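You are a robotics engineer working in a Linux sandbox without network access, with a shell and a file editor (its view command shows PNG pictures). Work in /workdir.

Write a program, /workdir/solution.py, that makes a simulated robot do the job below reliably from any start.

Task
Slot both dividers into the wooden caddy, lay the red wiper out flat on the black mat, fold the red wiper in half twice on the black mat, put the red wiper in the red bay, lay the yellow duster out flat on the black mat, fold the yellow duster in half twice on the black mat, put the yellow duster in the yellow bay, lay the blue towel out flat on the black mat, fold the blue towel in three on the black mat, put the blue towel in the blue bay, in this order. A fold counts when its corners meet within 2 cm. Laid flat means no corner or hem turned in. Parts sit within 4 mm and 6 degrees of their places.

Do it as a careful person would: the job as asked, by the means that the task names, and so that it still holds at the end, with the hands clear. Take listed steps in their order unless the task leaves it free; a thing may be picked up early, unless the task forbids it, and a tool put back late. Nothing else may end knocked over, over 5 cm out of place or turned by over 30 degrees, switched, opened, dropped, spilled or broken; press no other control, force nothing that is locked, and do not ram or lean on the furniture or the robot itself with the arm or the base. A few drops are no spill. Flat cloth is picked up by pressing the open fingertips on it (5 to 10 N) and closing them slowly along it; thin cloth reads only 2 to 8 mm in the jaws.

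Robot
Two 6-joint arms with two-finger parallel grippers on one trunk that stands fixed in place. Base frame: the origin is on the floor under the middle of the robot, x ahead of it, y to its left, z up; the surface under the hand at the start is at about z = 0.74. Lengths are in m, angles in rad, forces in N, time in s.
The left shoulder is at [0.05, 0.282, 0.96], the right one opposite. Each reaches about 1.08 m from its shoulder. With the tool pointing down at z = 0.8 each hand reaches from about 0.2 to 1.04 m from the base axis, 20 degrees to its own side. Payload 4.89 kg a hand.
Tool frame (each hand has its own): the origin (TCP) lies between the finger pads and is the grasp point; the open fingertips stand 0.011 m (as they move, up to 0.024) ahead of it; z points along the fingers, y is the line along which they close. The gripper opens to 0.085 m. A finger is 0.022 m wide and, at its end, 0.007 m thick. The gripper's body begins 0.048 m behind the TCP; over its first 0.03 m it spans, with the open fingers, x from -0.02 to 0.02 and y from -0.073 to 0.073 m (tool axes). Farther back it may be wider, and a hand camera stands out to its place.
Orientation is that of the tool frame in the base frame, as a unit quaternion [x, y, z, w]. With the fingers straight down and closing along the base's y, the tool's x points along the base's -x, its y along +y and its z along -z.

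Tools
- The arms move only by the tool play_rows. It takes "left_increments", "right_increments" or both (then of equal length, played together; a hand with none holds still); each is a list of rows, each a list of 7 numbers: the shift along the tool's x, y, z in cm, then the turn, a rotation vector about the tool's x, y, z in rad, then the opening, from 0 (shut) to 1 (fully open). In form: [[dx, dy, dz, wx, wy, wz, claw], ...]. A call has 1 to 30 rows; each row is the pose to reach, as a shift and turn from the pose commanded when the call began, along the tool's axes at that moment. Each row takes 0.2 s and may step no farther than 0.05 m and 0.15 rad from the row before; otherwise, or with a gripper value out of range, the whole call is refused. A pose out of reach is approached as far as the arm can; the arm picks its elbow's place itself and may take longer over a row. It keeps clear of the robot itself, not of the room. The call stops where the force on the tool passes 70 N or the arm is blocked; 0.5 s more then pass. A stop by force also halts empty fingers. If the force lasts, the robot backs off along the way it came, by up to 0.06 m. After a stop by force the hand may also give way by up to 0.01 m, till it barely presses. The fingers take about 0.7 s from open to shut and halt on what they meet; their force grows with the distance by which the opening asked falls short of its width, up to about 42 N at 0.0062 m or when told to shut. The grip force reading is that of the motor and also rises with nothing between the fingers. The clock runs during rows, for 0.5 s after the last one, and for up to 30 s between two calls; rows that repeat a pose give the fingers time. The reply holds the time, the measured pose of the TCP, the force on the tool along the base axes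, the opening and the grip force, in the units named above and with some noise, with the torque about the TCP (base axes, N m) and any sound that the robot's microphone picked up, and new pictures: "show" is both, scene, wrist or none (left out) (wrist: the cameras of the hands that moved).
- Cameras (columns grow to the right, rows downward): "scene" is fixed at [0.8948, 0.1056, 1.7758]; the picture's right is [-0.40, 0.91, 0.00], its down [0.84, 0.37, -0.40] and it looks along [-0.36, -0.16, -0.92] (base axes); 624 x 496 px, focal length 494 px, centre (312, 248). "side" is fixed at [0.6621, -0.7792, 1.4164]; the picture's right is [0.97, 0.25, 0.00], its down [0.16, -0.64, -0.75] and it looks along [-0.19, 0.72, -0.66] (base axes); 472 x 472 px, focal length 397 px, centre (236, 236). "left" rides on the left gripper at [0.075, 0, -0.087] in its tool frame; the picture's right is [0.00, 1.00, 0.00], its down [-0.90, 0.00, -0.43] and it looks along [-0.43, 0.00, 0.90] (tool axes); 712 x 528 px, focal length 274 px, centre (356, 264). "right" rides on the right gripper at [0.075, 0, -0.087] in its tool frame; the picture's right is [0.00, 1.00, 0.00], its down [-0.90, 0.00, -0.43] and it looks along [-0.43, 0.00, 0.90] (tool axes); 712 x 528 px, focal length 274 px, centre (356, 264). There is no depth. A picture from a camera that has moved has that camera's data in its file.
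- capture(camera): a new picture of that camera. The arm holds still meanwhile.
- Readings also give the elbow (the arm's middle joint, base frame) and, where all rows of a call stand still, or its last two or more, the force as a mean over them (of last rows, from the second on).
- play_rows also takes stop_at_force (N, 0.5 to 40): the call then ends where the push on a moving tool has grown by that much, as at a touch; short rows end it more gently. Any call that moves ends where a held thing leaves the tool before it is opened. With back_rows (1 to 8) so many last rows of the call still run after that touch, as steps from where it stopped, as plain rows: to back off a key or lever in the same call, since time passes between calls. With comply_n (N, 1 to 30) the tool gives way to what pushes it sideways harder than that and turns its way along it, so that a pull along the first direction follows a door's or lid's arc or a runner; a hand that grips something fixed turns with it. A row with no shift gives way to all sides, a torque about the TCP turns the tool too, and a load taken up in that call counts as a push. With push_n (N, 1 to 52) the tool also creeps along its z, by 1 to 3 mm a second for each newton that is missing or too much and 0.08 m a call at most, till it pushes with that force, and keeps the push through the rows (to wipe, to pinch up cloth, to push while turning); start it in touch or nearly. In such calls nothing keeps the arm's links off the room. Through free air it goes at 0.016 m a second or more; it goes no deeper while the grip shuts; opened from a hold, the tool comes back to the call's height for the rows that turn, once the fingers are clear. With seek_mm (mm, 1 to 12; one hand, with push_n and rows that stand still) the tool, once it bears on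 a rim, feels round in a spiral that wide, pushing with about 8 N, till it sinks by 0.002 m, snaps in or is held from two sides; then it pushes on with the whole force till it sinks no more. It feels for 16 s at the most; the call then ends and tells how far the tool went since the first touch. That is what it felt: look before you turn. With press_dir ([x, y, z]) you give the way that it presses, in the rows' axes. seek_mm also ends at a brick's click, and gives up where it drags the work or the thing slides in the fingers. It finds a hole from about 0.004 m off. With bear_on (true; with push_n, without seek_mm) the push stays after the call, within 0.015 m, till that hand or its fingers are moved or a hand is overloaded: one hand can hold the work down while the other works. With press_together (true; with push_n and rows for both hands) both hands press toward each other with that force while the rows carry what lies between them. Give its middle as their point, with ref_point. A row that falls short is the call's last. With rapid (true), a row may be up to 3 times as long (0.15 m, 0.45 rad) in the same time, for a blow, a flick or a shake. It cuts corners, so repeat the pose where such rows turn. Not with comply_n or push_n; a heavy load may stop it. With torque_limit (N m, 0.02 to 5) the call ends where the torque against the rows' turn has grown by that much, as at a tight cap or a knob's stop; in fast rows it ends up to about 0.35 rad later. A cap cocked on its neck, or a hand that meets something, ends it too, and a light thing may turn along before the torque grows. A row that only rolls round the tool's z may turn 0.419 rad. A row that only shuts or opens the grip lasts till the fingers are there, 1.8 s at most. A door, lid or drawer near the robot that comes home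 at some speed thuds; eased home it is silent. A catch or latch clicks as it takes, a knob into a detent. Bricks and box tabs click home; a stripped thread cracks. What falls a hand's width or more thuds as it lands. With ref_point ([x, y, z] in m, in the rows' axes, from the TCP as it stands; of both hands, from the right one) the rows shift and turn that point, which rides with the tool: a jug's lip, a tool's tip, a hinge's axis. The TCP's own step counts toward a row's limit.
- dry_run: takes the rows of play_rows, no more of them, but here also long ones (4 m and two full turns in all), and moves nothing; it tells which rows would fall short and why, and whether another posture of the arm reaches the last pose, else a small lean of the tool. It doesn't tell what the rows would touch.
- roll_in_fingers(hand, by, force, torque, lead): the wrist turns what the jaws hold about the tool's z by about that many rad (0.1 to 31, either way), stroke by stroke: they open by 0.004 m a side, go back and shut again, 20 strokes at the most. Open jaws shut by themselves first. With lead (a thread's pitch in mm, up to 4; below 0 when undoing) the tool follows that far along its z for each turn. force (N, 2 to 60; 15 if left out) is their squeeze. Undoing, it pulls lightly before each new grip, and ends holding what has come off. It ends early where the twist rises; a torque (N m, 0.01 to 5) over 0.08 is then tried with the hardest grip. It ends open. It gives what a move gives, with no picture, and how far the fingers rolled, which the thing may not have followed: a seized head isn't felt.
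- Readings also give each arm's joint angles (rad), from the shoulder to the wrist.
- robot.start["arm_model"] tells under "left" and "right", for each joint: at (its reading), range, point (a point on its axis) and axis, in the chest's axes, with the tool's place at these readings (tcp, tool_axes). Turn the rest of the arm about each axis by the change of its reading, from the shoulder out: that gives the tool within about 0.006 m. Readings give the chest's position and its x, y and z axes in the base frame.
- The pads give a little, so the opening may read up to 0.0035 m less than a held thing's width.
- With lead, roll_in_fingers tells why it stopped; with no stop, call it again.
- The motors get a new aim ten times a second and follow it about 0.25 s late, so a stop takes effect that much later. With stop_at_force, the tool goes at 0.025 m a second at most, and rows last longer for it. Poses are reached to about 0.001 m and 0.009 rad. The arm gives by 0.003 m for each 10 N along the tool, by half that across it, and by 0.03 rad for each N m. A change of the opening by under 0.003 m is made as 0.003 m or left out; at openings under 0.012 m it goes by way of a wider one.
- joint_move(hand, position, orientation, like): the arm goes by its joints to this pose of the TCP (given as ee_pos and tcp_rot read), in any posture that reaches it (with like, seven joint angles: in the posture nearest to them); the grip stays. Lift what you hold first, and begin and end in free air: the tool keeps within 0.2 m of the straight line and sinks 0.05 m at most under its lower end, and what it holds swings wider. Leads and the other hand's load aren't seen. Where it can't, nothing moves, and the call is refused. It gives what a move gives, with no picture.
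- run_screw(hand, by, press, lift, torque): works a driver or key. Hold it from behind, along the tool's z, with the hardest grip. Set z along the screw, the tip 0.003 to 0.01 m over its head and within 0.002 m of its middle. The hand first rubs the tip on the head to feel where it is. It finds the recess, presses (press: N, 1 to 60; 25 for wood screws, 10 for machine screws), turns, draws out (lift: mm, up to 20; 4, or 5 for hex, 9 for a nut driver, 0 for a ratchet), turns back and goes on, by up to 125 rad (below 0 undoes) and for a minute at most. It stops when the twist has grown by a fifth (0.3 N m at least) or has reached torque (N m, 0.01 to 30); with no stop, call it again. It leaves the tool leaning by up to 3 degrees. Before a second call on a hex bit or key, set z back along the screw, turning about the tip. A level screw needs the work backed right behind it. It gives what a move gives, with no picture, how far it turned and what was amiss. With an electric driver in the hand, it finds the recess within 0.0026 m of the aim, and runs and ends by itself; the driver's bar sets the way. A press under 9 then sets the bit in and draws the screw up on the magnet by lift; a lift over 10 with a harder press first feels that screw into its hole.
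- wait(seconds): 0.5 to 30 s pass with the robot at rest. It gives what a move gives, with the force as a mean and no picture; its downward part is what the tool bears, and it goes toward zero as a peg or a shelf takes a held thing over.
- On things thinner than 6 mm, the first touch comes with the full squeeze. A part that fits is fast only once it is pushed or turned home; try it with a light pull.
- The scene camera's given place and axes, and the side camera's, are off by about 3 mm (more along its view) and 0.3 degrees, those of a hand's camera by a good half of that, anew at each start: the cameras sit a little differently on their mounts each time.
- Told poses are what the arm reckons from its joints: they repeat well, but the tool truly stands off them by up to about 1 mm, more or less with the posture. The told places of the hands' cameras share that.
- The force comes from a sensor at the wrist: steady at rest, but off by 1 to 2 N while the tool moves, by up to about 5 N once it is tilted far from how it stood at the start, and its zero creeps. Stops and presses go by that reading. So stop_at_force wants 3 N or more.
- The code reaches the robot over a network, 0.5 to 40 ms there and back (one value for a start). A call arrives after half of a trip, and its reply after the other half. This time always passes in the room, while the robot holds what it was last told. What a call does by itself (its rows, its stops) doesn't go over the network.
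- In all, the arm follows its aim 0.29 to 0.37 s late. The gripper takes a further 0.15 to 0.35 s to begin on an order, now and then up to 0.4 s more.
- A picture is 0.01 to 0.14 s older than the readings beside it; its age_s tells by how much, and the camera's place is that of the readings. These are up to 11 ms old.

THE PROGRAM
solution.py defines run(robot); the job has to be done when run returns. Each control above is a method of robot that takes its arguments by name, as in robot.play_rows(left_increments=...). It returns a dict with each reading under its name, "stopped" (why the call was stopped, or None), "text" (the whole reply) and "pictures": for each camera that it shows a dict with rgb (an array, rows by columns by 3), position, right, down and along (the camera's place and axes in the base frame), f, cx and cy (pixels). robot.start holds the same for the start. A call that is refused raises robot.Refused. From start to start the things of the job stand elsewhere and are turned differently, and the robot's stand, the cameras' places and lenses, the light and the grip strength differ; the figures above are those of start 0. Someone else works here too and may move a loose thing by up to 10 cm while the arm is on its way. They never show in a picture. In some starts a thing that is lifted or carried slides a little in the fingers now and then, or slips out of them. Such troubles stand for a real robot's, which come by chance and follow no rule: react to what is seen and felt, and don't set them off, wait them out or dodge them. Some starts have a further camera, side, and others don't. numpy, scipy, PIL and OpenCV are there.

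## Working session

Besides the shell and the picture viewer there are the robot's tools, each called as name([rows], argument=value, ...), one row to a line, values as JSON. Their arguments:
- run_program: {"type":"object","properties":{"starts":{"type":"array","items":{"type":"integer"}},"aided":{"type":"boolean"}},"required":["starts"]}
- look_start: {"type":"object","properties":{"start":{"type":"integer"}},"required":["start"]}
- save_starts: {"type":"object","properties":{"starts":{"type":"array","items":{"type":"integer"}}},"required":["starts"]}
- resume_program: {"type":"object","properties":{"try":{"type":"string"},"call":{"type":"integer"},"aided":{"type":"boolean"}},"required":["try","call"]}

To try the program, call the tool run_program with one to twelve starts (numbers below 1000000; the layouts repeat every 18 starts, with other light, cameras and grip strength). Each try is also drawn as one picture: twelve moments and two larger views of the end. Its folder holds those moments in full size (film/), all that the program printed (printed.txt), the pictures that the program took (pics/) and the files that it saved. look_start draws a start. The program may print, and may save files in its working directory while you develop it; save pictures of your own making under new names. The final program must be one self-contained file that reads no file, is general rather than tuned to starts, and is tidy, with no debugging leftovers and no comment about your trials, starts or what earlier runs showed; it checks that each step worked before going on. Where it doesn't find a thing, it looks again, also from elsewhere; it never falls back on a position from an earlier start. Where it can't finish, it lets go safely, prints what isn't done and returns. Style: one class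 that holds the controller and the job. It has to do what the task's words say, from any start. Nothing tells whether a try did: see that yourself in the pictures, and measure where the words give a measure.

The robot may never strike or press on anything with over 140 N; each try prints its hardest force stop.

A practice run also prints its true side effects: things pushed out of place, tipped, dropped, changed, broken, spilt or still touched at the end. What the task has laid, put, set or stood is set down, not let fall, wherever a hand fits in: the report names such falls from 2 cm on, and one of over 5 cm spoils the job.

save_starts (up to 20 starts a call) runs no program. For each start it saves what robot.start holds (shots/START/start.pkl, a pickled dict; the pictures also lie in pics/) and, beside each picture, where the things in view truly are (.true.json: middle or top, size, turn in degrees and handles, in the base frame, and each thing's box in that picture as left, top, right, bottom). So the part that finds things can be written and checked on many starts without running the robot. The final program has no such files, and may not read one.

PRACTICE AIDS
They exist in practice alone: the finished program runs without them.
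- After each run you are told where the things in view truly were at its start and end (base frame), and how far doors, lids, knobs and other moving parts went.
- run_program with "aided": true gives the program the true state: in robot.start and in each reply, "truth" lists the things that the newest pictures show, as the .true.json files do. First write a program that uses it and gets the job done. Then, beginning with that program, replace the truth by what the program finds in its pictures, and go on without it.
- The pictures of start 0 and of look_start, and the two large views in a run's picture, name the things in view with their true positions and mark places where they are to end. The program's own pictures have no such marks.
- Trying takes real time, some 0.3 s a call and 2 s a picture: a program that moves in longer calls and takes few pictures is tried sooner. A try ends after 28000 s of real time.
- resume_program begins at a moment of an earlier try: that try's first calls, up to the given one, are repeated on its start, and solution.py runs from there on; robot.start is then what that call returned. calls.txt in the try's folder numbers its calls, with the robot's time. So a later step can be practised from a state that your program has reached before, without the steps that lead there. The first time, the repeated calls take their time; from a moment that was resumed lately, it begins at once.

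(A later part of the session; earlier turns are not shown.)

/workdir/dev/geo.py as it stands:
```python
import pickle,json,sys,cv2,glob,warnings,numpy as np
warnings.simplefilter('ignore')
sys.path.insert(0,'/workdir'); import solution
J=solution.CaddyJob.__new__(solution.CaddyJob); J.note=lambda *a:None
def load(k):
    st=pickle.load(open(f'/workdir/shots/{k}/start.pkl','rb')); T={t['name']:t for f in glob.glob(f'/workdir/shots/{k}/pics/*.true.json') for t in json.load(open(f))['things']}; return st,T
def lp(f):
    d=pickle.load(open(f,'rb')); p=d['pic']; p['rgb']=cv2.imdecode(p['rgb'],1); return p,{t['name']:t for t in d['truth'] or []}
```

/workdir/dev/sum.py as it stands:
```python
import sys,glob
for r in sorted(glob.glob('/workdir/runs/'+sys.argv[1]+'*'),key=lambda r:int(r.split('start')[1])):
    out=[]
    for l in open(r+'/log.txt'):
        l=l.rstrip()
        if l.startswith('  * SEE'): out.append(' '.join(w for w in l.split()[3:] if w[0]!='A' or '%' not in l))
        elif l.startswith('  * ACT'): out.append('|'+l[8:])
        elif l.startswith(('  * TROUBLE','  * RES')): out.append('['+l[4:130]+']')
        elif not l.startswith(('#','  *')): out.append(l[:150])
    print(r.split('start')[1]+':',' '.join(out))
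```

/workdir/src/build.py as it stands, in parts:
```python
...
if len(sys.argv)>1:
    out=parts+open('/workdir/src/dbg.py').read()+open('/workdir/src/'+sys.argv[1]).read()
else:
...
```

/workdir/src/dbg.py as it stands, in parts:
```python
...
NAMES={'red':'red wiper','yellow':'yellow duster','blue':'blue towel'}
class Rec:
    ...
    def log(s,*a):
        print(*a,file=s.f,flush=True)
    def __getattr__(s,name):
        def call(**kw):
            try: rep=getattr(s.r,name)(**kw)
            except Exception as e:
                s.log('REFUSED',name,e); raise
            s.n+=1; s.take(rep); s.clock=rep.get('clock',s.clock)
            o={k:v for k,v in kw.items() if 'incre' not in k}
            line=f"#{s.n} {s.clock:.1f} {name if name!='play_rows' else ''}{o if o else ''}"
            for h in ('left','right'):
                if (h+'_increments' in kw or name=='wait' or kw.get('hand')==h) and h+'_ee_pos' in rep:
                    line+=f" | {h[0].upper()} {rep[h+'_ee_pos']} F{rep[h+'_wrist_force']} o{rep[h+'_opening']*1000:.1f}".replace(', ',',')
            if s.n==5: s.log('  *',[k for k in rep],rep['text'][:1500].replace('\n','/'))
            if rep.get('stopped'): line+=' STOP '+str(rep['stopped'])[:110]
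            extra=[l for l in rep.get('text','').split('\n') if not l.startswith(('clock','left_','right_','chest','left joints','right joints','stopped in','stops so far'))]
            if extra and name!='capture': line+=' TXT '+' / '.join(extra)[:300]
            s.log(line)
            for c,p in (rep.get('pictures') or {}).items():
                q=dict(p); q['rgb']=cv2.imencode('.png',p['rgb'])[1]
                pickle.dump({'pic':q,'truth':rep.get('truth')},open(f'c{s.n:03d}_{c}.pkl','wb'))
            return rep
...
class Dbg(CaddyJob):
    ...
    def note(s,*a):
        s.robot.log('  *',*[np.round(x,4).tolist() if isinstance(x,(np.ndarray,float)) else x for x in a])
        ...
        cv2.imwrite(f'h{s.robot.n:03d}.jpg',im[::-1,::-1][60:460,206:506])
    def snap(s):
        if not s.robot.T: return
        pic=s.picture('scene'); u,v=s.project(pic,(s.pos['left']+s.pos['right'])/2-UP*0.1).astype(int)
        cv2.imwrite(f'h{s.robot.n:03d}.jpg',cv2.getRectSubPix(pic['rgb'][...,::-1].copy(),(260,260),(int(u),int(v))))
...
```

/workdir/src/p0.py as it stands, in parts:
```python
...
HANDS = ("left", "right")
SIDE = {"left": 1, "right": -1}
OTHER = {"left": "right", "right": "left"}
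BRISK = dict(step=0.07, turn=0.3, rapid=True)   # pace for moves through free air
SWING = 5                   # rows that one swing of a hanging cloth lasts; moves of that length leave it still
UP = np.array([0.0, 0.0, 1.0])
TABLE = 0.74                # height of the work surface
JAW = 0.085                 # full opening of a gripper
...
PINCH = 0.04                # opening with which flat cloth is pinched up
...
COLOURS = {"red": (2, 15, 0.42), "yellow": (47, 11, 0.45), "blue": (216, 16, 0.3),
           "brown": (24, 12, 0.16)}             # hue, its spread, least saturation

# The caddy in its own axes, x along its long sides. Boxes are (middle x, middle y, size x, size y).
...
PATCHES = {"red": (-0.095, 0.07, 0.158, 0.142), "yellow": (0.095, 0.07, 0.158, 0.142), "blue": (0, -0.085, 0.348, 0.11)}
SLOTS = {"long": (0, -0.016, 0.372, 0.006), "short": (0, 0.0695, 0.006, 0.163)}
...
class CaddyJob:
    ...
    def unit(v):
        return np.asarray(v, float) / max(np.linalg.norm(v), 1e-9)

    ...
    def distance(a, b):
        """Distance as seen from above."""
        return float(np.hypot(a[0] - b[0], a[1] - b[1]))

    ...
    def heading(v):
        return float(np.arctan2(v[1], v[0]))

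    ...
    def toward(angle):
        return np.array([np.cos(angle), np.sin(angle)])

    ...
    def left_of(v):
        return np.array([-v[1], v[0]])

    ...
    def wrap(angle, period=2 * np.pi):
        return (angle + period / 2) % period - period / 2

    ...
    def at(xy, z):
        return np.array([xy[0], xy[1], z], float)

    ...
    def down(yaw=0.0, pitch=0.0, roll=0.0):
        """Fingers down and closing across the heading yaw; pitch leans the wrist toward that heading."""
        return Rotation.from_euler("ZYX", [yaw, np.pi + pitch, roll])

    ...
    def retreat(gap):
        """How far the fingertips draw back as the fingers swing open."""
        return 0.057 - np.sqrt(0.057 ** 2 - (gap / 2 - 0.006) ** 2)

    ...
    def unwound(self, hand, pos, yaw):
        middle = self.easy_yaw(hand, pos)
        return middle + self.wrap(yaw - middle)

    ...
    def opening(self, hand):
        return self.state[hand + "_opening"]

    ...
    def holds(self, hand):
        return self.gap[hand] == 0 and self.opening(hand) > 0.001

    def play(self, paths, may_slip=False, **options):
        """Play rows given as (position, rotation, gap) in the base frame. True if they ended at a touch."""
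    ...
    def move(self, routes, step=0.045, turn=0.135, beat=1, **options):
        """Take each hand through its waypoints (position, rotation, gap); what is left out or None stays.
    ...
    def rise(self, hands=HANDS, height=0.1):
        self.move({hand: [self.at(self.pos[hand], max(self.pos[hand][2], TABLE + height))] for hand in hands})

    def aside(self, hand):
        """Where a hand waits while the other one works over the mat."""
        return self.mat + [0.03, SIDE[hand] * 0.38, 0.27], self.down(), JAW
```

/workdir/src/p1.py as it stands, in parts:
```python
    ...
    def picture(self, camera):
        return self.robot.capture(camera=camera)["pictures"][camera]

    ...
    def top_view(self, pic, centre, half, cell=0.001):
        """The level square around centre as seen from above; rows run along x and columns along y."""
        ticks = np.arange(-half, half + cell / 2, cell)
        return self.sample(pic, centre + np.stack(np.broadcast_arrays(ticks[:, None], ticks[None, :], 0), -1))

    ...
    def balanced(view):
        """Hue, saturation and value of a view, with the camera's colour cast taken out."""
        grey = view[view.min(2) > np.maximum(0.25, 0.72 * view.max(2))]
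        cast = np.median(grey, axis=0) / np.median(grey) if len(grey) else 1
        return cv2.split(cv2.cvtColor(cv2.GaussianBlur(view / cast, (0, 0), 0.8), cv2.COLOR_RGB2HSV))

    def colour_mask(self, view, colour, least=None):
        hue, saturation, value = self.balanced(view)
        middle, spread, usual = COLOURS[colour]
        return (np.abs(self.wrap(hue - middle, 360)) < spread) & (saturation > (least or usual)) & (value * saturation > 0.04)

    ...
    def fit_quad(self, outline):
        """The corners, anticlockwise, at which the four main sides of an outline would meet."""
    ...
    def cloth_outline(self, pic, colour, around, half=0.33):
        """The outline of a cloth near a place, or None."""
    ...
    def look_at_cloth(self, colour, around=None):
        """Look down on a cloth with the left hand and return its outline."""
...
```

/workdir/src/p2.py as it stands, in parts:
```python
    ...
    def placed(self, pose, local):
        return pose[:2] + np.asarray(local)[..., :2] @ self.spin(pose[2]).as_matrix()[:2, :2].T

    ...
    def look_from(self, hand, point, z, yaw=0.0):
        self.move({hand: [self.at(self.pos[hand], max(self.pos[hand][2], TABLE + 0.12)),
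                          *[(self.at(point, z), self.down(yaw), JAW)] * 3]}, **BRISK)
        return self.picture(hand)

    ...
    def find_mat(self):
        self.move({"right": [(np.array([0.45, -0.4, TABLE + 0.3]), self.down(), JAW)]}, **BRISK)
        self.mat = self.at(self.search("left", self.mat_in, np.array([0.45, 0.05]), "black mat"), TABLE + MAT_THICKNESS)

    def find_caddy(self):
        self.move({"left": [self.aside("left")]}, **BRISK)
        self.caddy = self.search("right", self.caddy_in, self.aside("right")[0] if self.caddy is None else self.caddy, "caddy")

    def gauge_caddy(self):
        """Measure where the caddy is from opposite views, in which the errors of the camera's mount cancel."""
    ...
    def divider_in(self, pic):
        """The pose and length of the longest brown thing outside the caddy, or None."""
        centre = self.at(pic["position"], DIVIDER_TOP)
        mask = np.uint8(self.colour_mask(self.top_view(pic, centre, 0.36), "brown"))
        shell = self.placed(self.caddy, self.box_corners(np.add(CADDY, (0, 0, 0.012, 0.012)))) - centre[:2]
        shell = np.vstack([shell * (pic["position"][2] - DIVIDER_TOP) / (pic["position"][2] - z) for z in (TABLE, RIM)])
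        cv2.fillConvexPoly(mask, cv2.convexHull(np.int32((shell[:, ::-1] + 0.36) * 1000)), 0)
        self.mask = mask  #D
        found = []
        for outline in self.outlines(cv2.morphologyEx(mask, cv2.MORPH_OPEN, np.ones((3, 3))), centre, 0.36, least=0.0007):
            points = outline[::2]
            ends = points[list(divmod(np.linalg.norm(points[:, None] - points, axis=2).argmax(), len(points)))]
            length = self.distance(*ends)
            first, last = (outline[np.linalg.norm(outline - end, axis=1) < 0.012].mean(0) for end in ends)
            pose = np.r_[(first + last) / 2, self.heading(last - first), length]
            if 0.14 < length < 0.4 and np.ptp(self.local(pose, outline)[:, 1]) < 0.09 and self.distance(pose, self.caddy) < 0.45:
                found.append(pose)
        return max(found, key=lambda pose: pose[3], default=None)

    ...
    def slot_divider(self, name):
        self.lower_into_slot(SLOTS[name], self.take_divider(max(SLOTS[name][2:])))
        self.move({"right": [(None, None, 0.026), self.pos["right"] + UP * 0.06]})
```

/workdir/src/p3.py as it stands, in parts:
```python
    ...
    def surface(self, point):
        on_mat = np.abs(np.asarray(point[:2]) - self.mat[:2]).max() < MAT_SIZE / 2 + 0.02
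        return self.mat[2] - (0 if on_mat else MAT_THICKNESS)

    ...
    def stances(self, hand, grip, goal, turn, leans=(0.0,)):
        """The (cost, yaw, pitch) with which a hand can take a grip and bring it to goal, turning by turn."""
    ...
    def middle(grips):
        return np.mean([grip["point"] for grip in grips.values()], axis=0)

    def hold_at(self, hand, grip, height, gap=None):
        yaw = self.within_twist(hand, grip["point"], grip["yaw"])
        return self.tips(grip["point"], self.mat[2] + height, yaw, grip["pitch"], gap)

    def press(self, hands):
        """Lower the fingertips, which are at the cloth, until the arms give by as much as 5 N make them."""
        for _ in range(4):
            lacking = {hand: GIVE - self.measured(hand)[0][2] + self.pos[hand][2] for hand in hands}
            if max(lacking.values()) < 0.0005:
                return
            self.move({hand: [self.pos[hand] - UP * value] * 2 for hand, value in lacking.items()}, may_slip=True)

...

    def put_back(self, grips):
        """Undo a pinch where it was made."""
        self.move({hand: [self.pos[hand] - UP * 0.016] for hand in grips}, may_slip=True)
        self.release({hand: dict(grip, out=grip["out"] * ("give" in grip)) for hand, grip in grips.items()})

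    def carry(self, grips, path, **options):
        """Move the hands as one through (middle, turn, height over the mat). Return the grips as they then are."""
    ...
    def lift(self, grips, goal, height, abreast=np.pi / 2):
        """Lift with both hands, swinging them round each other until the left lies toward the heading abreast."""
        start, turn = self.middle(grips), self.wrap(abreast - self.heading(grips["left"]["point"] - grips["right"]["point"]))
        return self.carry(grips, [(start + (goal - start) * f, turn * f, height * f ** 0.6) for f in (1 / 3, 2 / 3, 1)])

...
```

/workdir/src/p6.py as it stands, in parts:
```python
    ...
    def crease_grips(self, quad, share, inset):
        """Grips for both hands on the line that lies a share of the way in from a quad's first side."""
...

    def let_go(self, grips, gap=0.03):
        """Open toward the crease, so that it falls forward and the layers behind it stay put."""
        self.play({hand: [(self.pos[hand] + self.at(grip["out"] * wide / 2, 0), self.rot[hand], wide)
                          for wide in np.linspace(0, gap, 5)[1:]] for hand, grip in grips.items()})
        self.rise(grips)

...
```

View /workdir/dev/m.png

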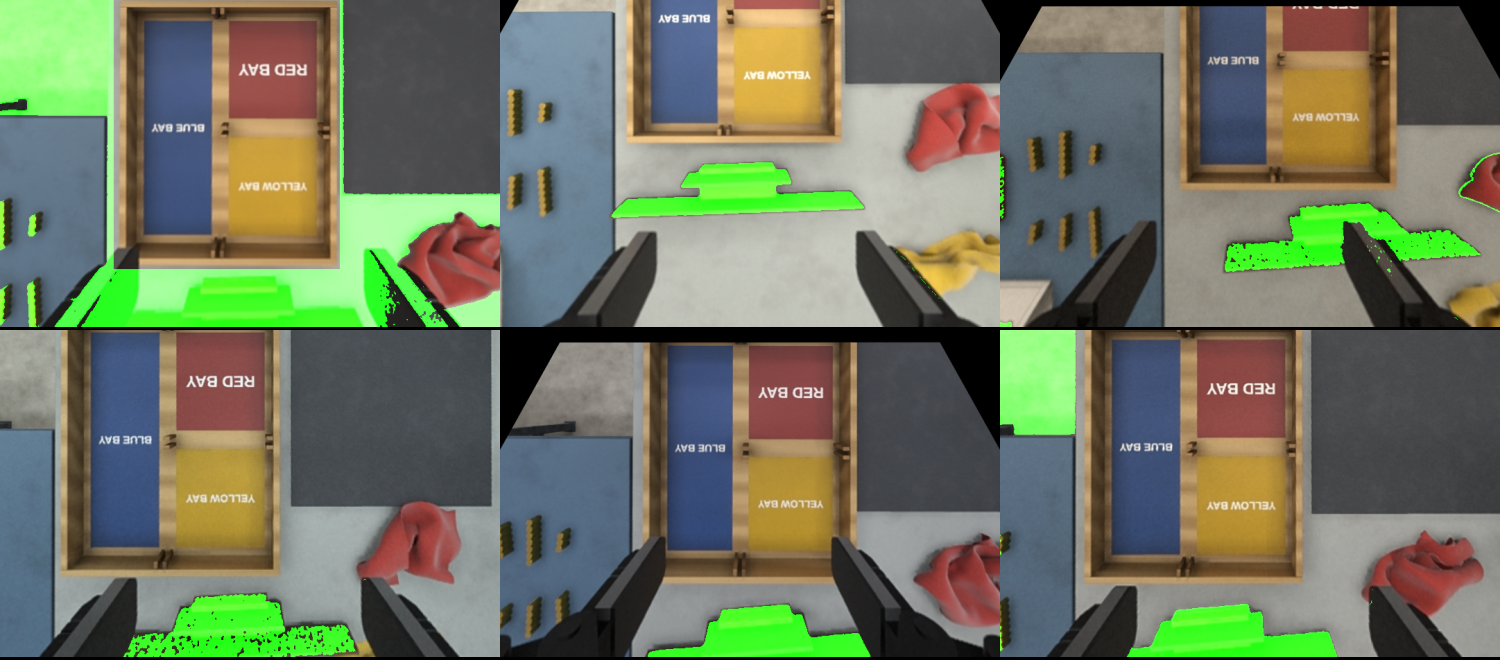

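```bash
cd /workdir && python3 - <<'EOF'
p='src/p1.py'; s=open(p).read()
s=s.replace('''        grey = view[view.min(2) > np.maximum(0.25, 0.72 * view.max(2))]
        cast = np.median(grey, axis=0) / np.median(grey) if len(grey) else 1
''','''        pixels, cast = view[::3, ::3].reshape(-1, 3), 1
        for share in (0, 50):
            grey = pixels[(pixels / cast).min(1) > np.maximum(0.2, 0.72 * (pixels / cast).max(1))]
            if len(grey):
                cast = np.median(grey[grey[:, 1] >= np.percentile(grey[:, 1], share)], axis=0)
                cast /= cast.mean()
''')
open(p,'w').write(s)
p='src/p0.py'; s=open(p).read()
s=s.replace(''',
           "brown": (24, 12, 0.16)}             # hue''','}  # hue'); open(p,'w').write(s)
p='src/p2.py'; s=open(p).read()
s=s.replace('''        mask = np.uint8(self.colour_mask(self.top_view(pic, centre, 0.36), "brown"))
''','''        hue, saturation, value = self.balanced(self.top_view(pic, centre, 0.36))
        light = np.percentile(value[(saturation < 0.25) & (value > 0)], 80)
        mask = cv2.medianBlur(np.uint8((np.abs(hue - 23) < 14) & (saturation > 0.15) & (value < 0.95 * light)), 5)
''').replace("cv2.morphologyEx(mask, cv2.MORPH_OPEN, np.ones((3, 3)))","mask"); open(p,'w').write(s)

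p='src/p3.py'; s=open(p).read()
a=s.index('    def press('); b=s.index('    def put_back')
s=s[:a]+'''    def approach(self, grips, gap, layers=1):
        """Bring the open fingertips down to just over the cloth."""
        self.move({hand: [self.hold_at(hand, grip, self.surface(grip["point"]) - self.mat[2] - self.retreat(gap) + height, gap)
                          for height in (0.07, 0.015, 0.002 + 0.0012 * layers)] for hand, grip in grips.items()})

    def pinch(self, grips, gap=PINCH, layers=1):
        """Press the open fingertips on the cloth, close them along it and lift a little. True if all hold."""
        self.approach(grips, gap, layers)
        self.play({hand: [(self.pos[hand] + self.at(grip.get("give", (0, 0)), 0) * shut, self.rot[hand], gap * (1 - shut))
                          for shut in (0, 0, 0, 0, 1, 1)] for hand, grip in grips.items()}, push_n=6)
        self.move({hand: [self.pos[hand] + UP * 0.02] for hand in grips}, may_slip=True)
        self.tag += ' o' + '/'.join(f'{self.opening(h) * 1000:.1f}' for h in grips)  #D
        return all(self.holds(hand) for hand in grips)

    def release(self, grips, gap=0.05):
        """Open the fingers while they press on the cloth; the outer one draws the pinched ridge flat again."""
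        self.play({hand: [(self.pos[hand], self.rot[hand], 0)] * 4 for hand in grips}, may_slip=True, push_n=5)
        self.play({hand: [(self.pos[hand] + self.at(grip["out"] * wide / 2, -self.retreat(wide)), self.rot[hand], wide)
                          for wide in np.linspace(0, gap, 7)[1:]] for hand, grip in grips.items()})
        self.rise(grips)

'''+s[b:]
open(p,'w').write(s)

p='src/p6.py'; s=open(p).read()
s=s[:s.index('    def let_go')]+'''    def let_go(self, grips, gap=0.024):
        """Open toward the crease, so that it falls forward and the layers behind it stay put."""
        self.spy('down')  #D
        self.play({hand: [(self.pos[hand] + self.at(grip["out"] * wide / 2, 0), self.rot[hand], wide)
                          for wide in np.linspace(0, gap, 4)[1:]] for hand, grip in grips.items()})
        self.rise(grips)

    def stretch(self, first, second, amount):
        """Press on two points of the cloth and draw them apart."""
        right, left = sorted((first, second), key=lambda point: point[1] + 0.2 * point[0])
        line = self.unit(left - right)
        grips = {hand: dict(point=point, pitch=0.0, yaw=self.unwound(hand, point, self.heading(-SIDE[hand] * line)))
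                 for hand, point in zip(HANDS, (left, right))}
        self.approach(grips, 0.013)
        self.play({hand: [(self.pos[hand] + self.at(SIDE[hand] * line * amount * f / 2, 0), self.rot[hand], 0.013)
                          for f in (0, 0, 0, 0, 0, 0.25, 0.5, 0.75, 1, 1, 0.9)] for hand in HANDS}, push_n=4)
        self.rise()

    def square_up(self, colour, outline):
        """Smooth the cloth along its diagonals until they are of one length."""
        quad = self.fit_quad(outline)
        for _ in range(3):
            lengths = np.linalg.norm(quad[:2] - quad[2:], axis=1)
            if np.ptp(lengths) < 0.007:
                break
            ends = quad[lengths.argmin()::2]
            self.stretch(*(end + self.unit(quad.mean(0) - end) * 0.03 for end in ends), 0.6 * np.ptp(lengths) + 0.005)
            quad = self.fit_quad(self.look_at_cloth(colour))
        return quad

    def lay_over(self, grips, drop, layers, lay):
        way = self.toward(lay)
        end = self.mat[:2] + way * (drop / 2 - 0.015)
        grips = self.lift(grips, end - way * 0.19, drop + 0.03, np.pi / 2 + self.wrap(lay, np.pi))
        self.spy('air', way)  #D
        path = ((0.19, drop - 0.005), (0.13, drop - 0.025), (0.08, 0.07), (0.03, 0.028), (0, 0.003 + 0.003 * layers))
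        grips = self.carry(grips, [(end - way * back, 0, height) for back, height in path], step=0.025)
        self.last = {hand: dict(grip, out=way) for hand, grip in grips.items()}
        self.let_go(self.last)

    def fold_in_half(self, quad, layers, lay):
        """Fold a quad's first side onto the opposite one; the crease ends up facing the heading lay."""
        grips = self.crease_grips(quad, 0.5, 0.03 if layers == 1 else 0.02)
        if not self.pinch(grips, self.fgap, layers):
            self.put_back(grips)
            return False
        self.lay_over(grips, (self.distance(quad[0], quad[3]) + self.distance(quad[1], quad[2])) / 4, layers, lay)
        return True

    def fold_in_three(self, quad):
        """Pinch up the line a third of the way in from a quad's first side and lay it on the opposite side."""
        grips = self.crease_grips(quad, 1 / 3, 0.03)
        if not self.pinch(grips):
            self.put_back(grips)
            return False
        start, end = self.middle(grips), quad[2:].mean(0)
        way, third = self.unit(end - start), self.distance(start, end) / 2
        self.spy('pinched', way)  #D
        path = [((start + end) / 2 - way * (third - 0.01) * np.cos(angle), 0, 0.008 + (third - 0.025) * np.sin(angle))
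                for angle in np.linspace(0, np.pi, 9)[2:]]
        grips = self.carry(grips, path, step=0.02)
        self.let_go({hand: dict(grip, out=way) for hand, grip in grips.items()})
        return True

    def stow_packet(self, quad, colour):
        """Take a twice folded cloth by its crease, the quad's first side, and draw it over the rim into its bay."""
        length = self.distance(quad[0], quad[3])
        grips = self.regrip(quad)
        if not grips:
            return False
        rim = self.placed(self.caddy, np.add(PATCHES[colour][:2], (0.09, 0)))
        way = -self.toward(self.caddy[2])
        self.carry(grips, [(quad.mean(0), 0, length), (quad.mean(0), 0, length + 0.07)])
        grips = self.carry(grips, [(rim - way * 0.03, self.wrap(self.heading(way) - self.heading(grips["left"]["out"])), height)
                                   for height in (length + 0.07, length + 0.015)], beat=SWING)
        self.spy('air', way)  #D
        path = ((0.03, length - 0.005), (0.1, 0.06), (0.13, 0.03), (0.14, 0.011))
        self.let_go(self.carry(grips, [(rim + way * past, 0, height) for past, height in path], step=0.025), 0.022)
        return True

    def stow_strip(self, quad, colour):
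        """Take a cloth that is folded in three by one end, the quad's first side, and draw it along its bay."""
        length = self.distance(quad[0], quad[3])
        out = self.unit(quad[:2].mean(0) - quad.mean(0))
        grip = dict(point=quad[:2].mean(0) - out * 0.03, out=out)
        bay, way = self.placed(self.caddy, PATCHES[colour]), -self.toward(self.caddy[2])
        turn = self.wrap(self.heading(way) - self.heading(out))
        _, yaw, pitch = self.stances("right", grip, bay, turn)[0]
        grips = {"right": dict(grip, yaw=yaw, pitch=pitch)}
        self.move({"left": [self.aside("left")]}, **BRISK)
        if not self.pinch(grips, layers=3):
            self.put_back(grips)
            return False
        self.carry(grips, [(quad.mean(0), 0, height) for height in (length - 0.04, length + 0.07)])
        grips = self.carry(grips, [(bay - way * 0.16, turn, height) for height in (length + 0.07, length)], beat=SWING)
        self.spy('air', way)  #D
        path = ((-0.08, length - 0.05), (0.11, 0.03), (0.125, 0.012), (0.125, 0.008))
        self.release(self.carry(grips, [(bay + way * along, 0, height) for along, height in path], step=0.03), 0.04)
        return True

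'''
open(p,'w').write(s)

p='src/dbg.py'; s=open(p).read()
s=s.replace("""            if s.n==5: s.log('  *',[k for k in rep],rep['text'][:1500].replace('\\n','/'))\n""","")
s=s.replace("    def snap(s):",'''    way=np.array([-1.,0])
    def offs(s):
        t=s.robot.T[NAMES[s.colour]]; T=np.array(t['own_corners']); D=np.linalg.norm(T[:,None]-T[None],axis=2)*1000; air=t['top_z']>0.84
        Q=np.c_[-T[:,2] if air else T[:,:2]@-s.way,T[:,:2]@s.left_of(-s.way)]*1000; f=lambda v:'%d,%d'%tuple(np.round(v))
        if s.colour=='blue' or D.max()<150: txt=' '.join(f(q-Q.mean(0)) for q in Q)+('' if s.colour=='blue' or air else f' ={D.max():.0f}')
        else: txt=' '.join(f'{i}{j}:'+f(Q[i]-Q[j]) for i,j in (((0,1),(3,2)) if D[0,1]<D[0,3] else ((0,3),(1,2))))
        return txt+('' if air else f" h{(t['top_z']-0.744)*1000:.0f}")
    def spy(s,tag,way=None):
        if way is not None: s.way=way
        if not s.robot.T: return
        for cam in ('left','right','scene'):
            s.robot.T.pop(NAMES[s.colour],0); s.picture(cam)
            if NAMES[s.colour] in s.robot.T: return s.note('FOLD',tag,s.offs())
    def see(s,tag,where=None,hand='left'):
        w=s.mat if where is None else where
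        s.move({hand:[(s.at(w[:2]+[0.05,0],TABLE+0.18),s.down(0,0.15),JAW)]*3,OTHER[hand]:[s.aside(OTHER[hand])]},**BRISK)
        pic=s.picture(hand); c=s.at(w,s.mat[2]+0.003); im=np.ascontiguousarray(s.top_view(pic,c,0.165,0.0005)[...,::-1]*255).astype(np.uint8)
        for i,p in enumerate(s.robot.T[NAMES[s.colour]]['own_corners']):
            q=tuple(int(x) for x in ((p[:2]-c[:2]+0.165)*2000)[::-1]); cv2.circle(im,q,3,(255,255,0),-1)
        s.note('FOLD',tag+s.tag,s.offs()); s.tag=''; cv2.putText(im,s.offs(),(5,650),0,1,(0,255,255),2,cv2.LINE_AA); cv2.imwrite(f'f{s.robot.n:03d}.jpg',im)
        if where is None: return s.fit_quad(s.cloth_outline(pic,s.colour,s.mat))
    def snap(s):''')
open(p,'w').write(s)
EOF
cat > src/e29.py <<'EOF'
def run(robot):
    r=Rec(robot); s=Dbg(r)
    try:
        s.find_mat(); s.note('RES','mat',s.mat-r.T['black mat']['top'])
        for name in SLOTS:
            s.find_caddy(); s.gauge_caddy(); s.note('RES','caddy',s.caddy-np.r_[r.T['wooden caddy']['centre'][:2],0])
            s.slot_divider(name); s.look_from('right',s.caddy,1.0); t=r.T[name+' divider']; s.note('RES',name,np.subtract(t['centre'],r.T['wooden caddy']['centre']),t['yaw'],t['tilt'])
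    except Exception: r.log(traceback.format_exc())
EOF
python3 src/build.py e29.py; python3 - <<'EOF'
import sys,time; sys.path.insert(0,'/workdir/dev')
from geo import *
for k in (2,4,5,6,7,15):
    st,T=load(k); J.caddy=np.r_[np.array(T['black mat']['top'])[:2]+[.055,-.35],0]; print(k,J.divider_in(st['pictures']['right']),J.mask.sum())
EOF
```

```text
2 [ 0.84022487 -0.25178763  1.56971931  0.34419541] 14444
4 [ 0.80405597 -0.29697298  1.67681854  0.36691687] 16415
5 [ 0.75775048 -0.21540551  1.60825653  0.36192491] 15120
6 [ 0.85865285 -0.18531174  1.63020749  0.36775847] 20146
7 [ 0.68721444 -0.31027025  1.39108354  0.36275182] 12670
15 [ 0.79166193 -0.22955835  1.53758278  0.37104679] 17033
```

run_program(starts=[2,6,7,10], aided=true)

```text
start 2: the program ran to its end; ended at 153 s after 125 calls; force stops 0; side effects: wp long is still touched; picture: runs/029_start2/film.png
truly, at the start (base frame, m): long divider middle [0.865, -0.258, 0.772], turned -88.0 degrees; short divider middle [0.825, -0.259, 0.772], turned -88.0 degrees; red wiper middle [0.769, 0.092, 0.758], its own corners [[0.74, 0.187, 0.756], [0.711, 0.093, 0.741], [0.817, 0.056, 0.741], [0.773, 0.172, 0.741]], 27% lying open; black mat top [0.512, 0.075, 0.744], turned -90.0 degrees; red bay top [0.472, -0.205, 0.746], turned -90.0 degrees; yellow duster middle [0.967, 0.114, 0.754], its own corners [[0.963, 0.228, 0.741], [0.952, 0.137, 0.74], [0.959, -0.035, 0.741], [0.984, 0.149, 0.75]], 25% lying open; yellow bay top [0.662, -0.205, 0.746], turned -90.0 degrees; blue towel middle [0.684, 0.349, 0.756], its own corners [[0.716, 0.425, 0.741], [0.714, 0.32, 0.741], [0.681, 0.248, 0.741], [0.562, 0.387, 0.742]], 35% lying open; blue bay top [0.567, -0.36, 0.746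], turned -90.0 degrees; wooden caddy middle [0.567, -0.275, 0.762], turned -90.0 degrees; red scrap tray middle [0.727, 0.515, 0.756], turned -90.0 degrees; divider rest middle [0.845, -0.259, 0.752], turned -88.0 degrees; blue impeller middle [0.677, 0.64, 0.758], turned -78.0 degrees
truly, at the end (base frame, m): long divider middle [0.562, -0.291, 0.812], turned 179.0 degrees; short divider middle [0.825, -0.259, 0.772], turned -88.0 degrees; red wiper middle [0.769, 0.092, 0.758], its own corners [[0.74, 0.187, 0.756], [0.711, 0.093, 0.741], [0.817, 0.056, 0.741], [0.773, 0.172, 0.741]], 27% lying open; black mat top [0.512, 0.075, 0.744], turned -90.0 degrees; red bay top [0.472, -0.205, 0.746], turned -90.0 degrees; yellow duster middle [0.967, 0.114, 0.754], its own corners [[0.963, 0.228, 0.741], [0.952, 0.137, 0.74], [0.959, -0.035, 0.741], [0.984, 0.149, 0.75]], 25% lying open; yellow bay top [0.662, -0.205, 0.746], turned -90.0 degrees; blue towel middle [0.684, 0.349, 0.756], its own corners [[0.716, 0.425, 0.741], [0.714, 0.32, 0.741], [0.681, 0.248, 0.741], [0.562, 0.387, 0.742]], 35% lying open; blue bay top [0.567, -0.36, 0.746], turned -90.0 degrees; wooden caddy middle [0.567, -0.275, 0.762], turned -90.0 degrees; divider rest middle [0.845, -0.259, 0.752], turned -88.0 degrees; red scrap tray middle [0.727, 0.515, 0.756], turned -90.0 degrees; blue impeller middle [0.677, 0.64, 0.758], turned -78.0 degrees; short stitching lock middle [0.722, -0.59, 0.748], turned -96.0 degrees; long stitching lock middle [0.722, -0.64, 0.748], turned -90.0 degrees; cracked impeller middle [0.787, 0.64, 0.758], turned -90.0 degrees

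start 6: the program ran to its end; ended at 156 s after 134 calls; force stops 0; side effects: wp long is still touched; picture: runs/029_start6/film.png
truly, at the start (base frame, m): long divider middle [0.863, -0.186, 0.772], turned -86.0 degrees; short divider middle [0.823, -0.188, 0.772], turned -86.0 degrees; red wiper middle [0.763, 0.116, 0.756], its own corners [[0.716, 0.207, 0.741], [0.713, 0.115, 0.741], [0.804, 0.081, 0.741], [0.779, 0.192, 0.741]], 25% lying open; black mat top [0.512, 0.075, 0.744], turned -90.0 degrees; red bay top [0.472, -0.205, 0.746], turned -90.0 degrees; yellow duster middle [0.978, 0.13, 0.754], its own corners [[0.94, 0.242, 0.741], [0.98, 0.147, 0.74], [0.982, 0.005, 0.741], [1.061, 0.168, 0.741]], 35% lying open; yellow bay top [0.662, -0.205, 0.746], turned -90.0 degrees; blue towel middle [0.725, 0.375, 0.756], its own corners [[0.764, 0.456, 0.741], [0.782, 0.364, 0.742], [0.708, 0.29, 0.741], [0.629, 0.365, 0.741]], 28% lying open; blue bay top [0.567, -0.36, 0.746], turned -90.0 degrees; wooden caddy middle [0.567, -0.275, 0.762], turned -90.0 degrees; red scrap tray middle [0.727, 0.515, 0.756], turned -90.0 degrees; divider rest middle [0.843, -0.187, 0.752], turned -86.0 degrees; short stitching lock middle [0.722, -0.59, 0.748], turned -96.0 degrees; long stitching lock middle [0.722, -0.64, 0.748], turned -90.0 degrees; long stitching lock middle [0.852, -0.59, 0.748], turned -87.0 degrees; blue impeller middle [0.677, 0.64, 0.758], turned -78.0 degrees
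truly, at the end (base frame, m): long divider middle [0.564, -0.291, 0.813], turned 179.0 degrees; short divider middle [0.823, -0.188, 0.772], turned -86.0 degrees; red wiper middle [0.763, 0.116, 0.756], its own corners [[0.716, 0.207, 0.741], [0.713, 0.115, 0.741], [0.804, 0.081, 0.741], [0.779, 0.192, 0.741]], 25% lying open; black mat top [0.512, 0.075, 0.744], turned -90.0 degrees; red bay top [0.474, -0.206, 0.746], turned -91.0 degrees; yellow duster middle [0.978, 0.13, 0.754], its own corners [[0.94, 0.242, 0.741], [0.98, 0.147, 0.74], [0.982, 0.005, 0.741], [1.061, 0.168, 0.741]], 35% lying open; yellow bay top [0.664, -0.208, 0.746], turned -91.0 degrees; blue towel middle [0.725, 0.375, 0.756], its own corners [[0.764, 0.456, 0.741], [0.782, 0.364, 0.742], [0.708, 0.29, 0.741], [0.629, 0.365, 0.741]], 28% lying open; blue bay top [0.567, -0.362, 0.746], turned -91.0 degrees; wooden caddy middle [0.568, -0.276, 0.762], turned -91.0 degrees; divider rest middle [0.843, -0.187, 0.752], turned -86.0 degrees; red scrap tray middle [0.727, 0.515, 0.756], turned -90.0 degrees; blue impeller middle [0.677, 0.64, 0.758], turned -78.0 degrees; short stitching lock middle [0.722, -0.59, 0.748], turned -96.0 degrees; long stitching lock middle [0.722, -0.64, 0.748], turned -90.0 degrees; cracked impeller middle [0.787, 0.64, 0.758], turned -90.0 degrees

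start 7: the program ran to its end; ended at 160 s after 126 calls; force stops 0; side effects: wp long is still touched; picture: runs/029_start7/film.png
truly, at the start (base frame, m): long divider middle [0.693, -0.311, 0.772], turned -100.0 degrees; short divider middle [0.654, -0.304, 0.772], turned -100.0 degrees; red wiper middle [0.625, -0.038, 0.756], its own corners [[0.586, 0.06, 0.76], [0.564, -0.022, 0.741], [0.666, -0.074, 0.741], [0.629, 0.037, 0.743]], 24% lying open; black mat top [0.362, -0.025, 0.744], turned -90.0 degrees; red bay top [0.322, -0.305, 0.746], turned -90.0 degrees; yellow duster middle [0.802, -0.02, 0.753], its own corners [[0.811, 0.097, 0.741], [0.782, 0.007, 0.74], [0.746, -0.125, 0.741], [0.829, 0.009, 0.778]], 23% lying open; yellow bay top [0.512, -0.305, 0.746], turned -90.0 degrees; blue towel middle [0.586, 0.245, 0.757], its own corners [[0.622, 0.317, 0.741], [0.583, 0.241, 0.741], [0.557, 0.151, 0.741], [0.473, 0.203, 0.741]], 27% lying open; blue bay top [0.417, -0.46, 0.746], turned -90.0 degrees; divider rest middle [0.673, -0.307, 0.752], turned -100.0 degrees; wooden caddy middle [0.417, -0.375, 0.762], turned -90.0 degrees
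truly, at the end (base frame, m): long divider middle [0.42, -0.39, 0.812], turned -179.0 degrees; short divider middle [0.653, -0.304, 0.772], turned -100.0 degrees; red wiper middle [0.625, -0.038, 0.756], its own corners [[0.586, 0.06, 0.76], [0.564, -0.022, 0.741], [0.666, -0.074, 0.741], [0.629, 0.037, 0.743]], 24% lying open; black mat top [0.362, -0.025, 0.744], turned -90.0 degrees; red bay top [0.322, -0.306, 0.746], turned -90.0 degrees; yellow duster middle [0.802, -0.02, 0.753], its own corners [[0.811, 0.097, 0.741], [0.782, 0.007, 0.74], [0.746, -0.125, 0.741], [0.829, 0.009, 0.778]], 23% lying open; yellow bay top [0.512, -0.306, 0.746], turned -90.0 degrees; blue towel middle [0.586, 0.245, 0.757], its own corners [[0.622, 0.317, 0.741], [0.583, 0.241, 0.741], [0.557, 0.151, 0.741], [0.473, 0.203, 0.741]], 27% lying open; blue bay top [0.418, -0.461, 0.746], turned -90.0 degrees; wooden caddy middle [0.417, -0.375, 0.762], turned -90.0 degrees; divider rest middle [0.673, -0.307, 0.752], turned -100.0 degrees; red scrap tray middle [0.577, 0.415, 0.756], turned -90.0 degrees; blue impeller middle [0.527, 0.54, 0.758], turned -78.0 degrees; short stitching lock middle [0.572, -0.69, 0.748], turned -96.0 degrees; long stitching lock middle [0.572, -0.74, 0.748], turned -90.0 degrees; cracked impeller middle [0.637, 0.54, 0.758], turned -90.0 degrees

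start 10: the program ran to its end; ended at 146 s after 127 calls; force stops 0; side effects: wp long is still touched; picture: runs/029_start10/film.png
truly, at the start (base frame, m): long divider middle [0.824, -0.187, 0.772], turned -87.0 degrees; short divider middle [0.784, -0.189, 0.772], turned -87.0 degrees; red wiper middle [0.691, 0.103, 0.755], its own corners [[0.633, 0.182, 0.741], [0.649, 0.122, 0.741], [0.756, 0.089, 0.741], [0.638, 0.173, 0.743]], 25% lying open; black mat top [0.462, 0.075, 0.744], turned -90.0 degrees; red bay top [0.422, -0.205, 0.746], turned -90.0 degrees; yellow duster middle [0.893, 0.055, 0.755], its own corners [[0.861, 0.163, 0.744], [0.881, 0.072, 0.74], [0.953, -0.043, 0.741], [0.931, 0.116, 0.741]], 30% lying open; yellow bay top [0.612, -0.205, 0.746], turned -90.0 degrees; blue towel middle [0.706, 0.364, 0.757], its own corners [[0.775, 0.449, 0.741], [0.777, 0.36, 0.741], [0.701, 0.284, 0.741], [0.582, 0.348, 0.741]], 29% lying open; blue bay top [0.517, -0.36, 0.746], turned -90.0 degrees; wooden caddy middle [0.517, -0.275, 0.762], turned -90.0 degrees; red scrap tray middle [0.677, 0.515, 0.756], turned -90.0 degrees; divider rest middle [0.804, -0.188, 0.752], turned -87.0 degrees; cracked impeller middle [0.737, 0.64, 0.758], turned -90.0 degrees; blue impeller middle [0.627, 0.64, 0.758], turned -78.0 degrees
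truly, at the end (base frame, m): long divider middle [0.514, -0.289, 0.813], turned 180.0 degrees; short divider middle [0.784, -0.189, 0.772], turned -87.0 degrees; red wiper middle [0.691, 0.103, 0.755], its own corners [[0.633, 0.182, 0.741], [0.649, 0.122, 0.741], [0.756, 0.089, 0.741], [0.638, 0.173, 0.743]], 25% lying open; black mat top [0.462, 0.075, 0.744], turned -90.0 degrees; red bay top [0.422, -0.206, 0.746], turned -90.0 degrees; yellow duster middle [0.893, 0.055, 0.755], its own corners [[0.861, 0.163, 0.744], [0.881, 0.072, 0.74], [0.953, -0.043, 0.741], [0.931, 0.116, 0.741]], 30% lying open; yellow bay top [0.612, -0.206, 0.746], turned -90.0 degrees; blue towel middle [0.706, 0.364, 0.757], its own corners [[0.775, 0.449, 0.741], [0.777, 0.36, 0.741], [0.701, 0.284, 0.741], [0.582, 0.348, 0.741]], 29% lying open; blue bay top [0.518, -0.361, 0.746], turned -90.0 degrees; wooden caddy middle [0.518, -0.275, 0.762], turned -90.0 degrees; divider rest middle [0.804, -0.188, 0.752], turned -87.0 degrees; red scrap tray middle [0.677, 0.515, 0.756], turned -90.0 degrees; blue impeller middle [0.627, 0.64, 0.758], turned -78.0 degrees; short stitching lock middle [0.672, -0.59, 0.748], turned -96.0 degrees; long stitching lock middle [0.672, -0.64, 0.748], turned -90.0 degrees; cracked impeller middle [0.737, 0.64, 0.758], turned -90.0 degrees
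```

```bash
cd /workdir && python3 dev/sum.py 029 | cut -c1-1300
```

```text
2: [RES mat [0.0, 0.0017, 0.0]] [RES caddy [0.0009, 0.0012, -0.0009]] [RES probe 0.784 [0.1, 0.0]] [RES probe 0.78 [-0.2, -0.1]] [RES probe 0.784 [0.5, 0.5]] [RES probe 0.78 [0.5, 0.6]] [RES probe 0.784 [-0.0, 0.4]] [RES probe 0.78 [0.2, 0.5]] [RES probe 0.784 [0.9, -0.0]] [RES probe 0.784 [-0.0, 0.3]] [RES probe 0.78 [0.4, 0.2]] [RES probe 0.784 [0.5, 0.6]] [RES probe 0.78 [0.8, 0.9]] [RES probe 0.784 [0.6, 1.4]] [RES probe 0.784 [0.2, 1.8]] [RES probe 0.784 [0.2, 1.1]] [RES probe 0.784 [0.2, 0.7]] [RES probe 0.78 [0.0, 1.8]] [RES probe 0.784 [0.1, 1.3]] [RES probe 0.784 [0.5, 1.5]] [RES probe 0.784 [0.3, 0.8]] [RES probe 0.78 [0.4, 0.5]] [RES probe 0.784 [1.6, 0.8]] Traceback (most recent call last):   File "solution.py", line 1160, in run     s.slot_divider(name); s.look_from('right',s.caddy,1.0); t=r.T[name+' divider']; s.note('RES',name,np.subtract(t['centre'],r.T['wooden caddy']['cen     ~~~~~~~~~~~~~~^^^^^^   File "solution.py", line 557, in slot_divider     self.lower_into_slot(SLOTS[name], self.take_divider(max(SLOTS[name][2:])))     ~~~~~~~~~~~~~~~~~~~~^^^^^^^^^^^^^^^^^^^^^^^^^^^^^^^^^^^^^^^^^^^^^^^^^^^^^^   File "solution.py", line 554, in lower_into_slot     raise RuntimeError("the divider does not go in") RuntimeError: the divider does not go in 
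6: [RES mat [0.0001, 0.0025, 0.0]] [RES caddy [0.0002, 0.0003, -0.0001]] [RES probe 0.784 [-0.0, 0.3]] [RES probe 0.78 [0.3, 0.2]] [RES probe 0.784 [0.5, -0.1]] [RES probe 0.78 [0.6, 0.3]] [RES probe 0.784 [0.4, 0.1]] [RES probe 0.78 [0.8, 0.3]] [RES probe 0.784 [0.4, 0.5]] [RES probe 0.78 [0.2, 0.4]] [RES probe 0.784 [0.1, 0.5]] [RES probe 0.78 [-0.1, 0.1]] [RES probe 0.784 [0.3, 0.7]] [RES probe 0.78 [0.5, 0.4]] [RES probe 0.784 [0.9, 0.7]] [RES probe 0.784 [0.7, 0.4]] [RES probe 0.78 [0.8, 0.0]] [RES probe 0.784 [0.3, 0.1]] [RES probe 0.78 [0.2, -0.0]] [RES probe 0.784 [1.0, 1.1]] [RES probe 0.784 [1.1, 1.1]] [RES probe 0.784 [0.6, 0.5]] [RES probe 0.78 [-0.5, -0.3]] [RES probe 0.784 [0.6, 1.3]] [RES probe 0.784 [1.5, 1.6]] Traceback (most recent call last):   File "solution.py", line 1160, in run     s.slot_divider(name); s.look_from('right',s.caddy,1.0); t=r.T[name+' divider']; s.note('RES',name,np.subtract(t['centre'],r.T['wooden caddy']['cen     ~~~~~~~~~~~~~~^^^^^^   File "solution.py", line 557, in slot_divider     self.lower_into_slot(SLOTS[name], self.take_divider(max(SLOTS[name][2:])))     ~~~~~~~~~~~~~~~~~~~~^^^^^^^^^^^^^^^^^^^^^^^^^^^^^^^^^^^^^^^^^^^^^^^^^^^^^^   File "solution.py", line 554, in lower_into_slot     raise RuntimeError("the divider does not go in") Ru
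7: [RES mat [0.0, -0.0004, 0.0]] [RES caddy [-0.0013, -0.0004, 0.001]] [RES probe 0.784 [0.3, 1.7]] [RES probe 0.784 [0.3, 0.2]] [RES probe 0.78 [0.2, 0.5]] [RES probe 0.784 [0.3, 0.1]] [RES probe 0.78 [-0.2, 2.1]] [RES probe 0.784 [0.1, 0.4]] [RES probe 0.78 [0.1, 0.5]] [RES probe 0.784 [0.3, 0.6]] [RES probe 0.78 [0.5, 2.1]] [RES probe 0.784 [0.1, 1.2]] [RES probe 0.784 [0.1, 0.1]] [RES probe 0.78 [-0.3, 1.9]] [RES probe 0.784 [1.0, 1.0]] [RES probe 0.784 [0.2, 0.4]] [RES probe 0.78 [0.4, 2.0]] [RES probe 0.784 [0.4, 0.5]] [RES probe 0.78 [0.2, 0.5]] [RES probe 0.784 [0.4, 0.3]] [RES probe 0.78 [-0.2, 0.1]] [RES probe 0.784 [1.5, 1.0]] [RES probe 0.784 [1.2, 0.4]] [RES probe 0.784 [1.1, 0.9]] Traceback (most recent call last):   File "solution.py", line 1160, in run     s.slot_divider(name); s.look_from('right',s.caddy,1.0); t=r.T[name+' divider']; s.note('RES',name,np.subtract(t['centre'],r.T['wooden caddy']['cen     ~~~~~~~~~~~~~~^^^^^^   File "solution.py", line 557, in slot_divider     self.lower_into_slot(SLOTS[name], self.take_divider(max(SLOTS[name][2:])))     ~~~~~~~~~~~~~~~~~~~~^^^^^^^^^^^^^^^^^^^^^^^^^^^^^^^^^^^^^^^^^^^^^^^^^^^^^^   File "solution.py", line 554, in lower_into_slot     raise RuntimeError("the divider does not go in") RuntimeError: the divider does not 
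10: [RES mat [-0.0002, 0.0005, 0.0]] [RES caddy [0.0008, -0.0015, -0.001]] [RES probe 0.784 [-0.4, 0.0]] [RES probe 0.78 [-0.0, 1.0]] [RES probe 0.784 [0.8, 0.6]] [RES probe 0.78 [0.1, 0.9]] [RES probe 0.784 [1.0, 1.4]] [RES probe 0.784 [0.2, 0.6]] [RES probe 0.78 [0.2, 0.7]] [RES probe 0.784 [0.5, 1.1]] [RES probe 0.784 [0.3, 0.7]] [RES probe 0.78 [0.2, 2.4]] [RES probe 0.784 [0.1, 1.2]] [RES probe 0.784 [-0.3, -0.2]] [RES probe 0.78 [1.8, 0.2]] [RES probe 0.784 [-0.3, 0.4]] [RES probe 0.78 [1.4, 0.3]] [RES probe 0.784 [0.0, 0.8]] [RES probe 0.78 [2.2, 1.0]] [RES probe 0.784 [0.8, -0.3]] [RES probe 0.78 [1.5, 0.1]] [RES probe 0.784 [-0.3, -0.3]] [RES probe 0.78 [2.7, -0.2]] [RES probe 0.784 [0.2, 0.1]] [RES probe 0.78 [1.6, -0.1]] [RES probe 0.784 [-0.0, 0.6]] [RES probe 0.78 [0.3, 0.9]] Traceback (most recent call last):   File "solution.py", line 1160, in run     s.slot_divider(name); s.look_from('right',s.caddy,1.0); t=r.T[name+' divider']; s.note('RES',name,np.subtract(t['centre'],r.T['wooden caddy']['cen     ~~~~~~~~~~~~~~^^^^^^   File "solution.py", line 557, in slot_divider     self.lower_into_slot(SLOTS[name], self.take_divider(max(SLOTS[name][2:])))     ~~~~~~~~~~~~~~~~~~~~^^^^^^^^^^^^^^^^^^^^^^^^^^^^^^^^^^^^^^^^^^^^^^^^^^^^^^   File "solution.py", line 554, in lower_in
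```

```bash
cd /workdir && sed -i "s/elif not l.startswith(('#','  \*')): out.append(l\[:150\])/elif not l.startswith(('#',' ','Traceback')): out.append(l[:150])/" dev/sum.py; grep -v capture runs/029_start6/log.txt | sed -n 24,44p | sed "s/stopped in row.*//; s/{'stop_at_force'/{/" | cut -c1-130; for k in 2 7; do grep "'stop_at_force': 10" runs/029_start$k/log.txt | head -2 | cut -c1-100; done; grep "'stop_at_force': 10" runs/029_start6/log.txt | head -1 | cut -c100-
```

```text
#25 32.7 {'rapid': True} | R [0.8623,-0.1853,0.8728] F[-0.1,-0.3,-1.0] o26.0
#26 33.7  | R [0.863,-0.1853,0.8277] F[0.6,-0.8,-0.1] o26.0
#27 34.6  | R [0.8629,-0.1852,0.8279] F[0.2,-0.2,-0.4] o26.0
#28 35.6  | R [0.8624,-0.1861,0.8279] F[0.2,-0.4,-0.4] o26.0
#29 36.6  | R [0.863,-0.1851,0.8281] F[0.1,0.1,-0.5] o26.0
#30 38.6 {: 4} | R [0.8635,-0.1851,0.7932] F[0.6,-0.1,0.8] o26.0
#31 40.2  | R [0.8635,-0.1851,0.793] F[0.3,-0.2,0.4] o6.0
#32 41.6  | R [0.8633,-0.1851,0.8507] F[0.6,0.0,-1.5] o6.0
#33 44.8  | R [0.5656,-0.288,0.8495] F[0.5,-0.4,-0.8] o6.0
#34 45.7  | R [0.5673,-0.2905,0.8335] F[0.8,-0.3,-1.9] o6.0
#35 46.7  | R [0.5683,-0.291,0.8328] F[0.7,-0.1,-1.1] o6.0
#36 47.7  | R [0.5675,-0.2906,0.8327] F[1.0,-0.4,-1.2] o6.0
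#37 48.7  | R [0.5674,-0.2907,0.8333] F[0.3,-0.1,-1.1] o6.0
#38 50.1 {: 4} | R [0.5675,-0.2908,0.8263] F[-0.1,-0.2,-0.8] o6.0
  * RES probe 0.784 [-0.0, 0.3]
#39 51.2 {: 4} | R [0.5677,-0.2907,0.8223] F[0.7,-0.3,-0.6] o6.0
  * RES probe 0.78 [0.3, 0.2]
#40 53.1 {: 10} | R [0.5685,-0.291,0.8062] F[0.7,-0.3,1.2] o6.0 STOP 
#41 53.9  | R [0.5671,-0.2904,0.8327] F[0.3,-0.9,-2.0] o6.0
#42 54.9  | R [0.5682,-0.2926,0.8333] F[0.8,-0.2,-1.2] o6.0
#43 55.9  | R [0.5675,-0.2919,0.833] F[0.5,-1.0,-1.0] o6.0
#38 52.1 {'stop_at_force': 10} | R [0.5688,-0.2898,0.8068] F[-0.2,0.4,1.2] o6.1 STOP stopped in row 
#43 58.8 {'stop_at_force': 10} | R [0.569,-0.2901,0.8066] F[-0.5,0.4,1.1] o6.1 STOP stopped in row 7
#46 62.8 {'stop_at_force': 10} | R [0.4149,-0.391,0.8057] F[0.1,0.6,1.6] o6.0 STOP stopped in row 7 
#61 81.6 {'stop_at_force': 10} | R [0.4146,-0.3906,0.8056] F[0.1,0.1,0.4] o6.0 STOP stopped in row 7
7 (right hand): the force on the tool changed by as much as was asked; the commanded pose now l
```

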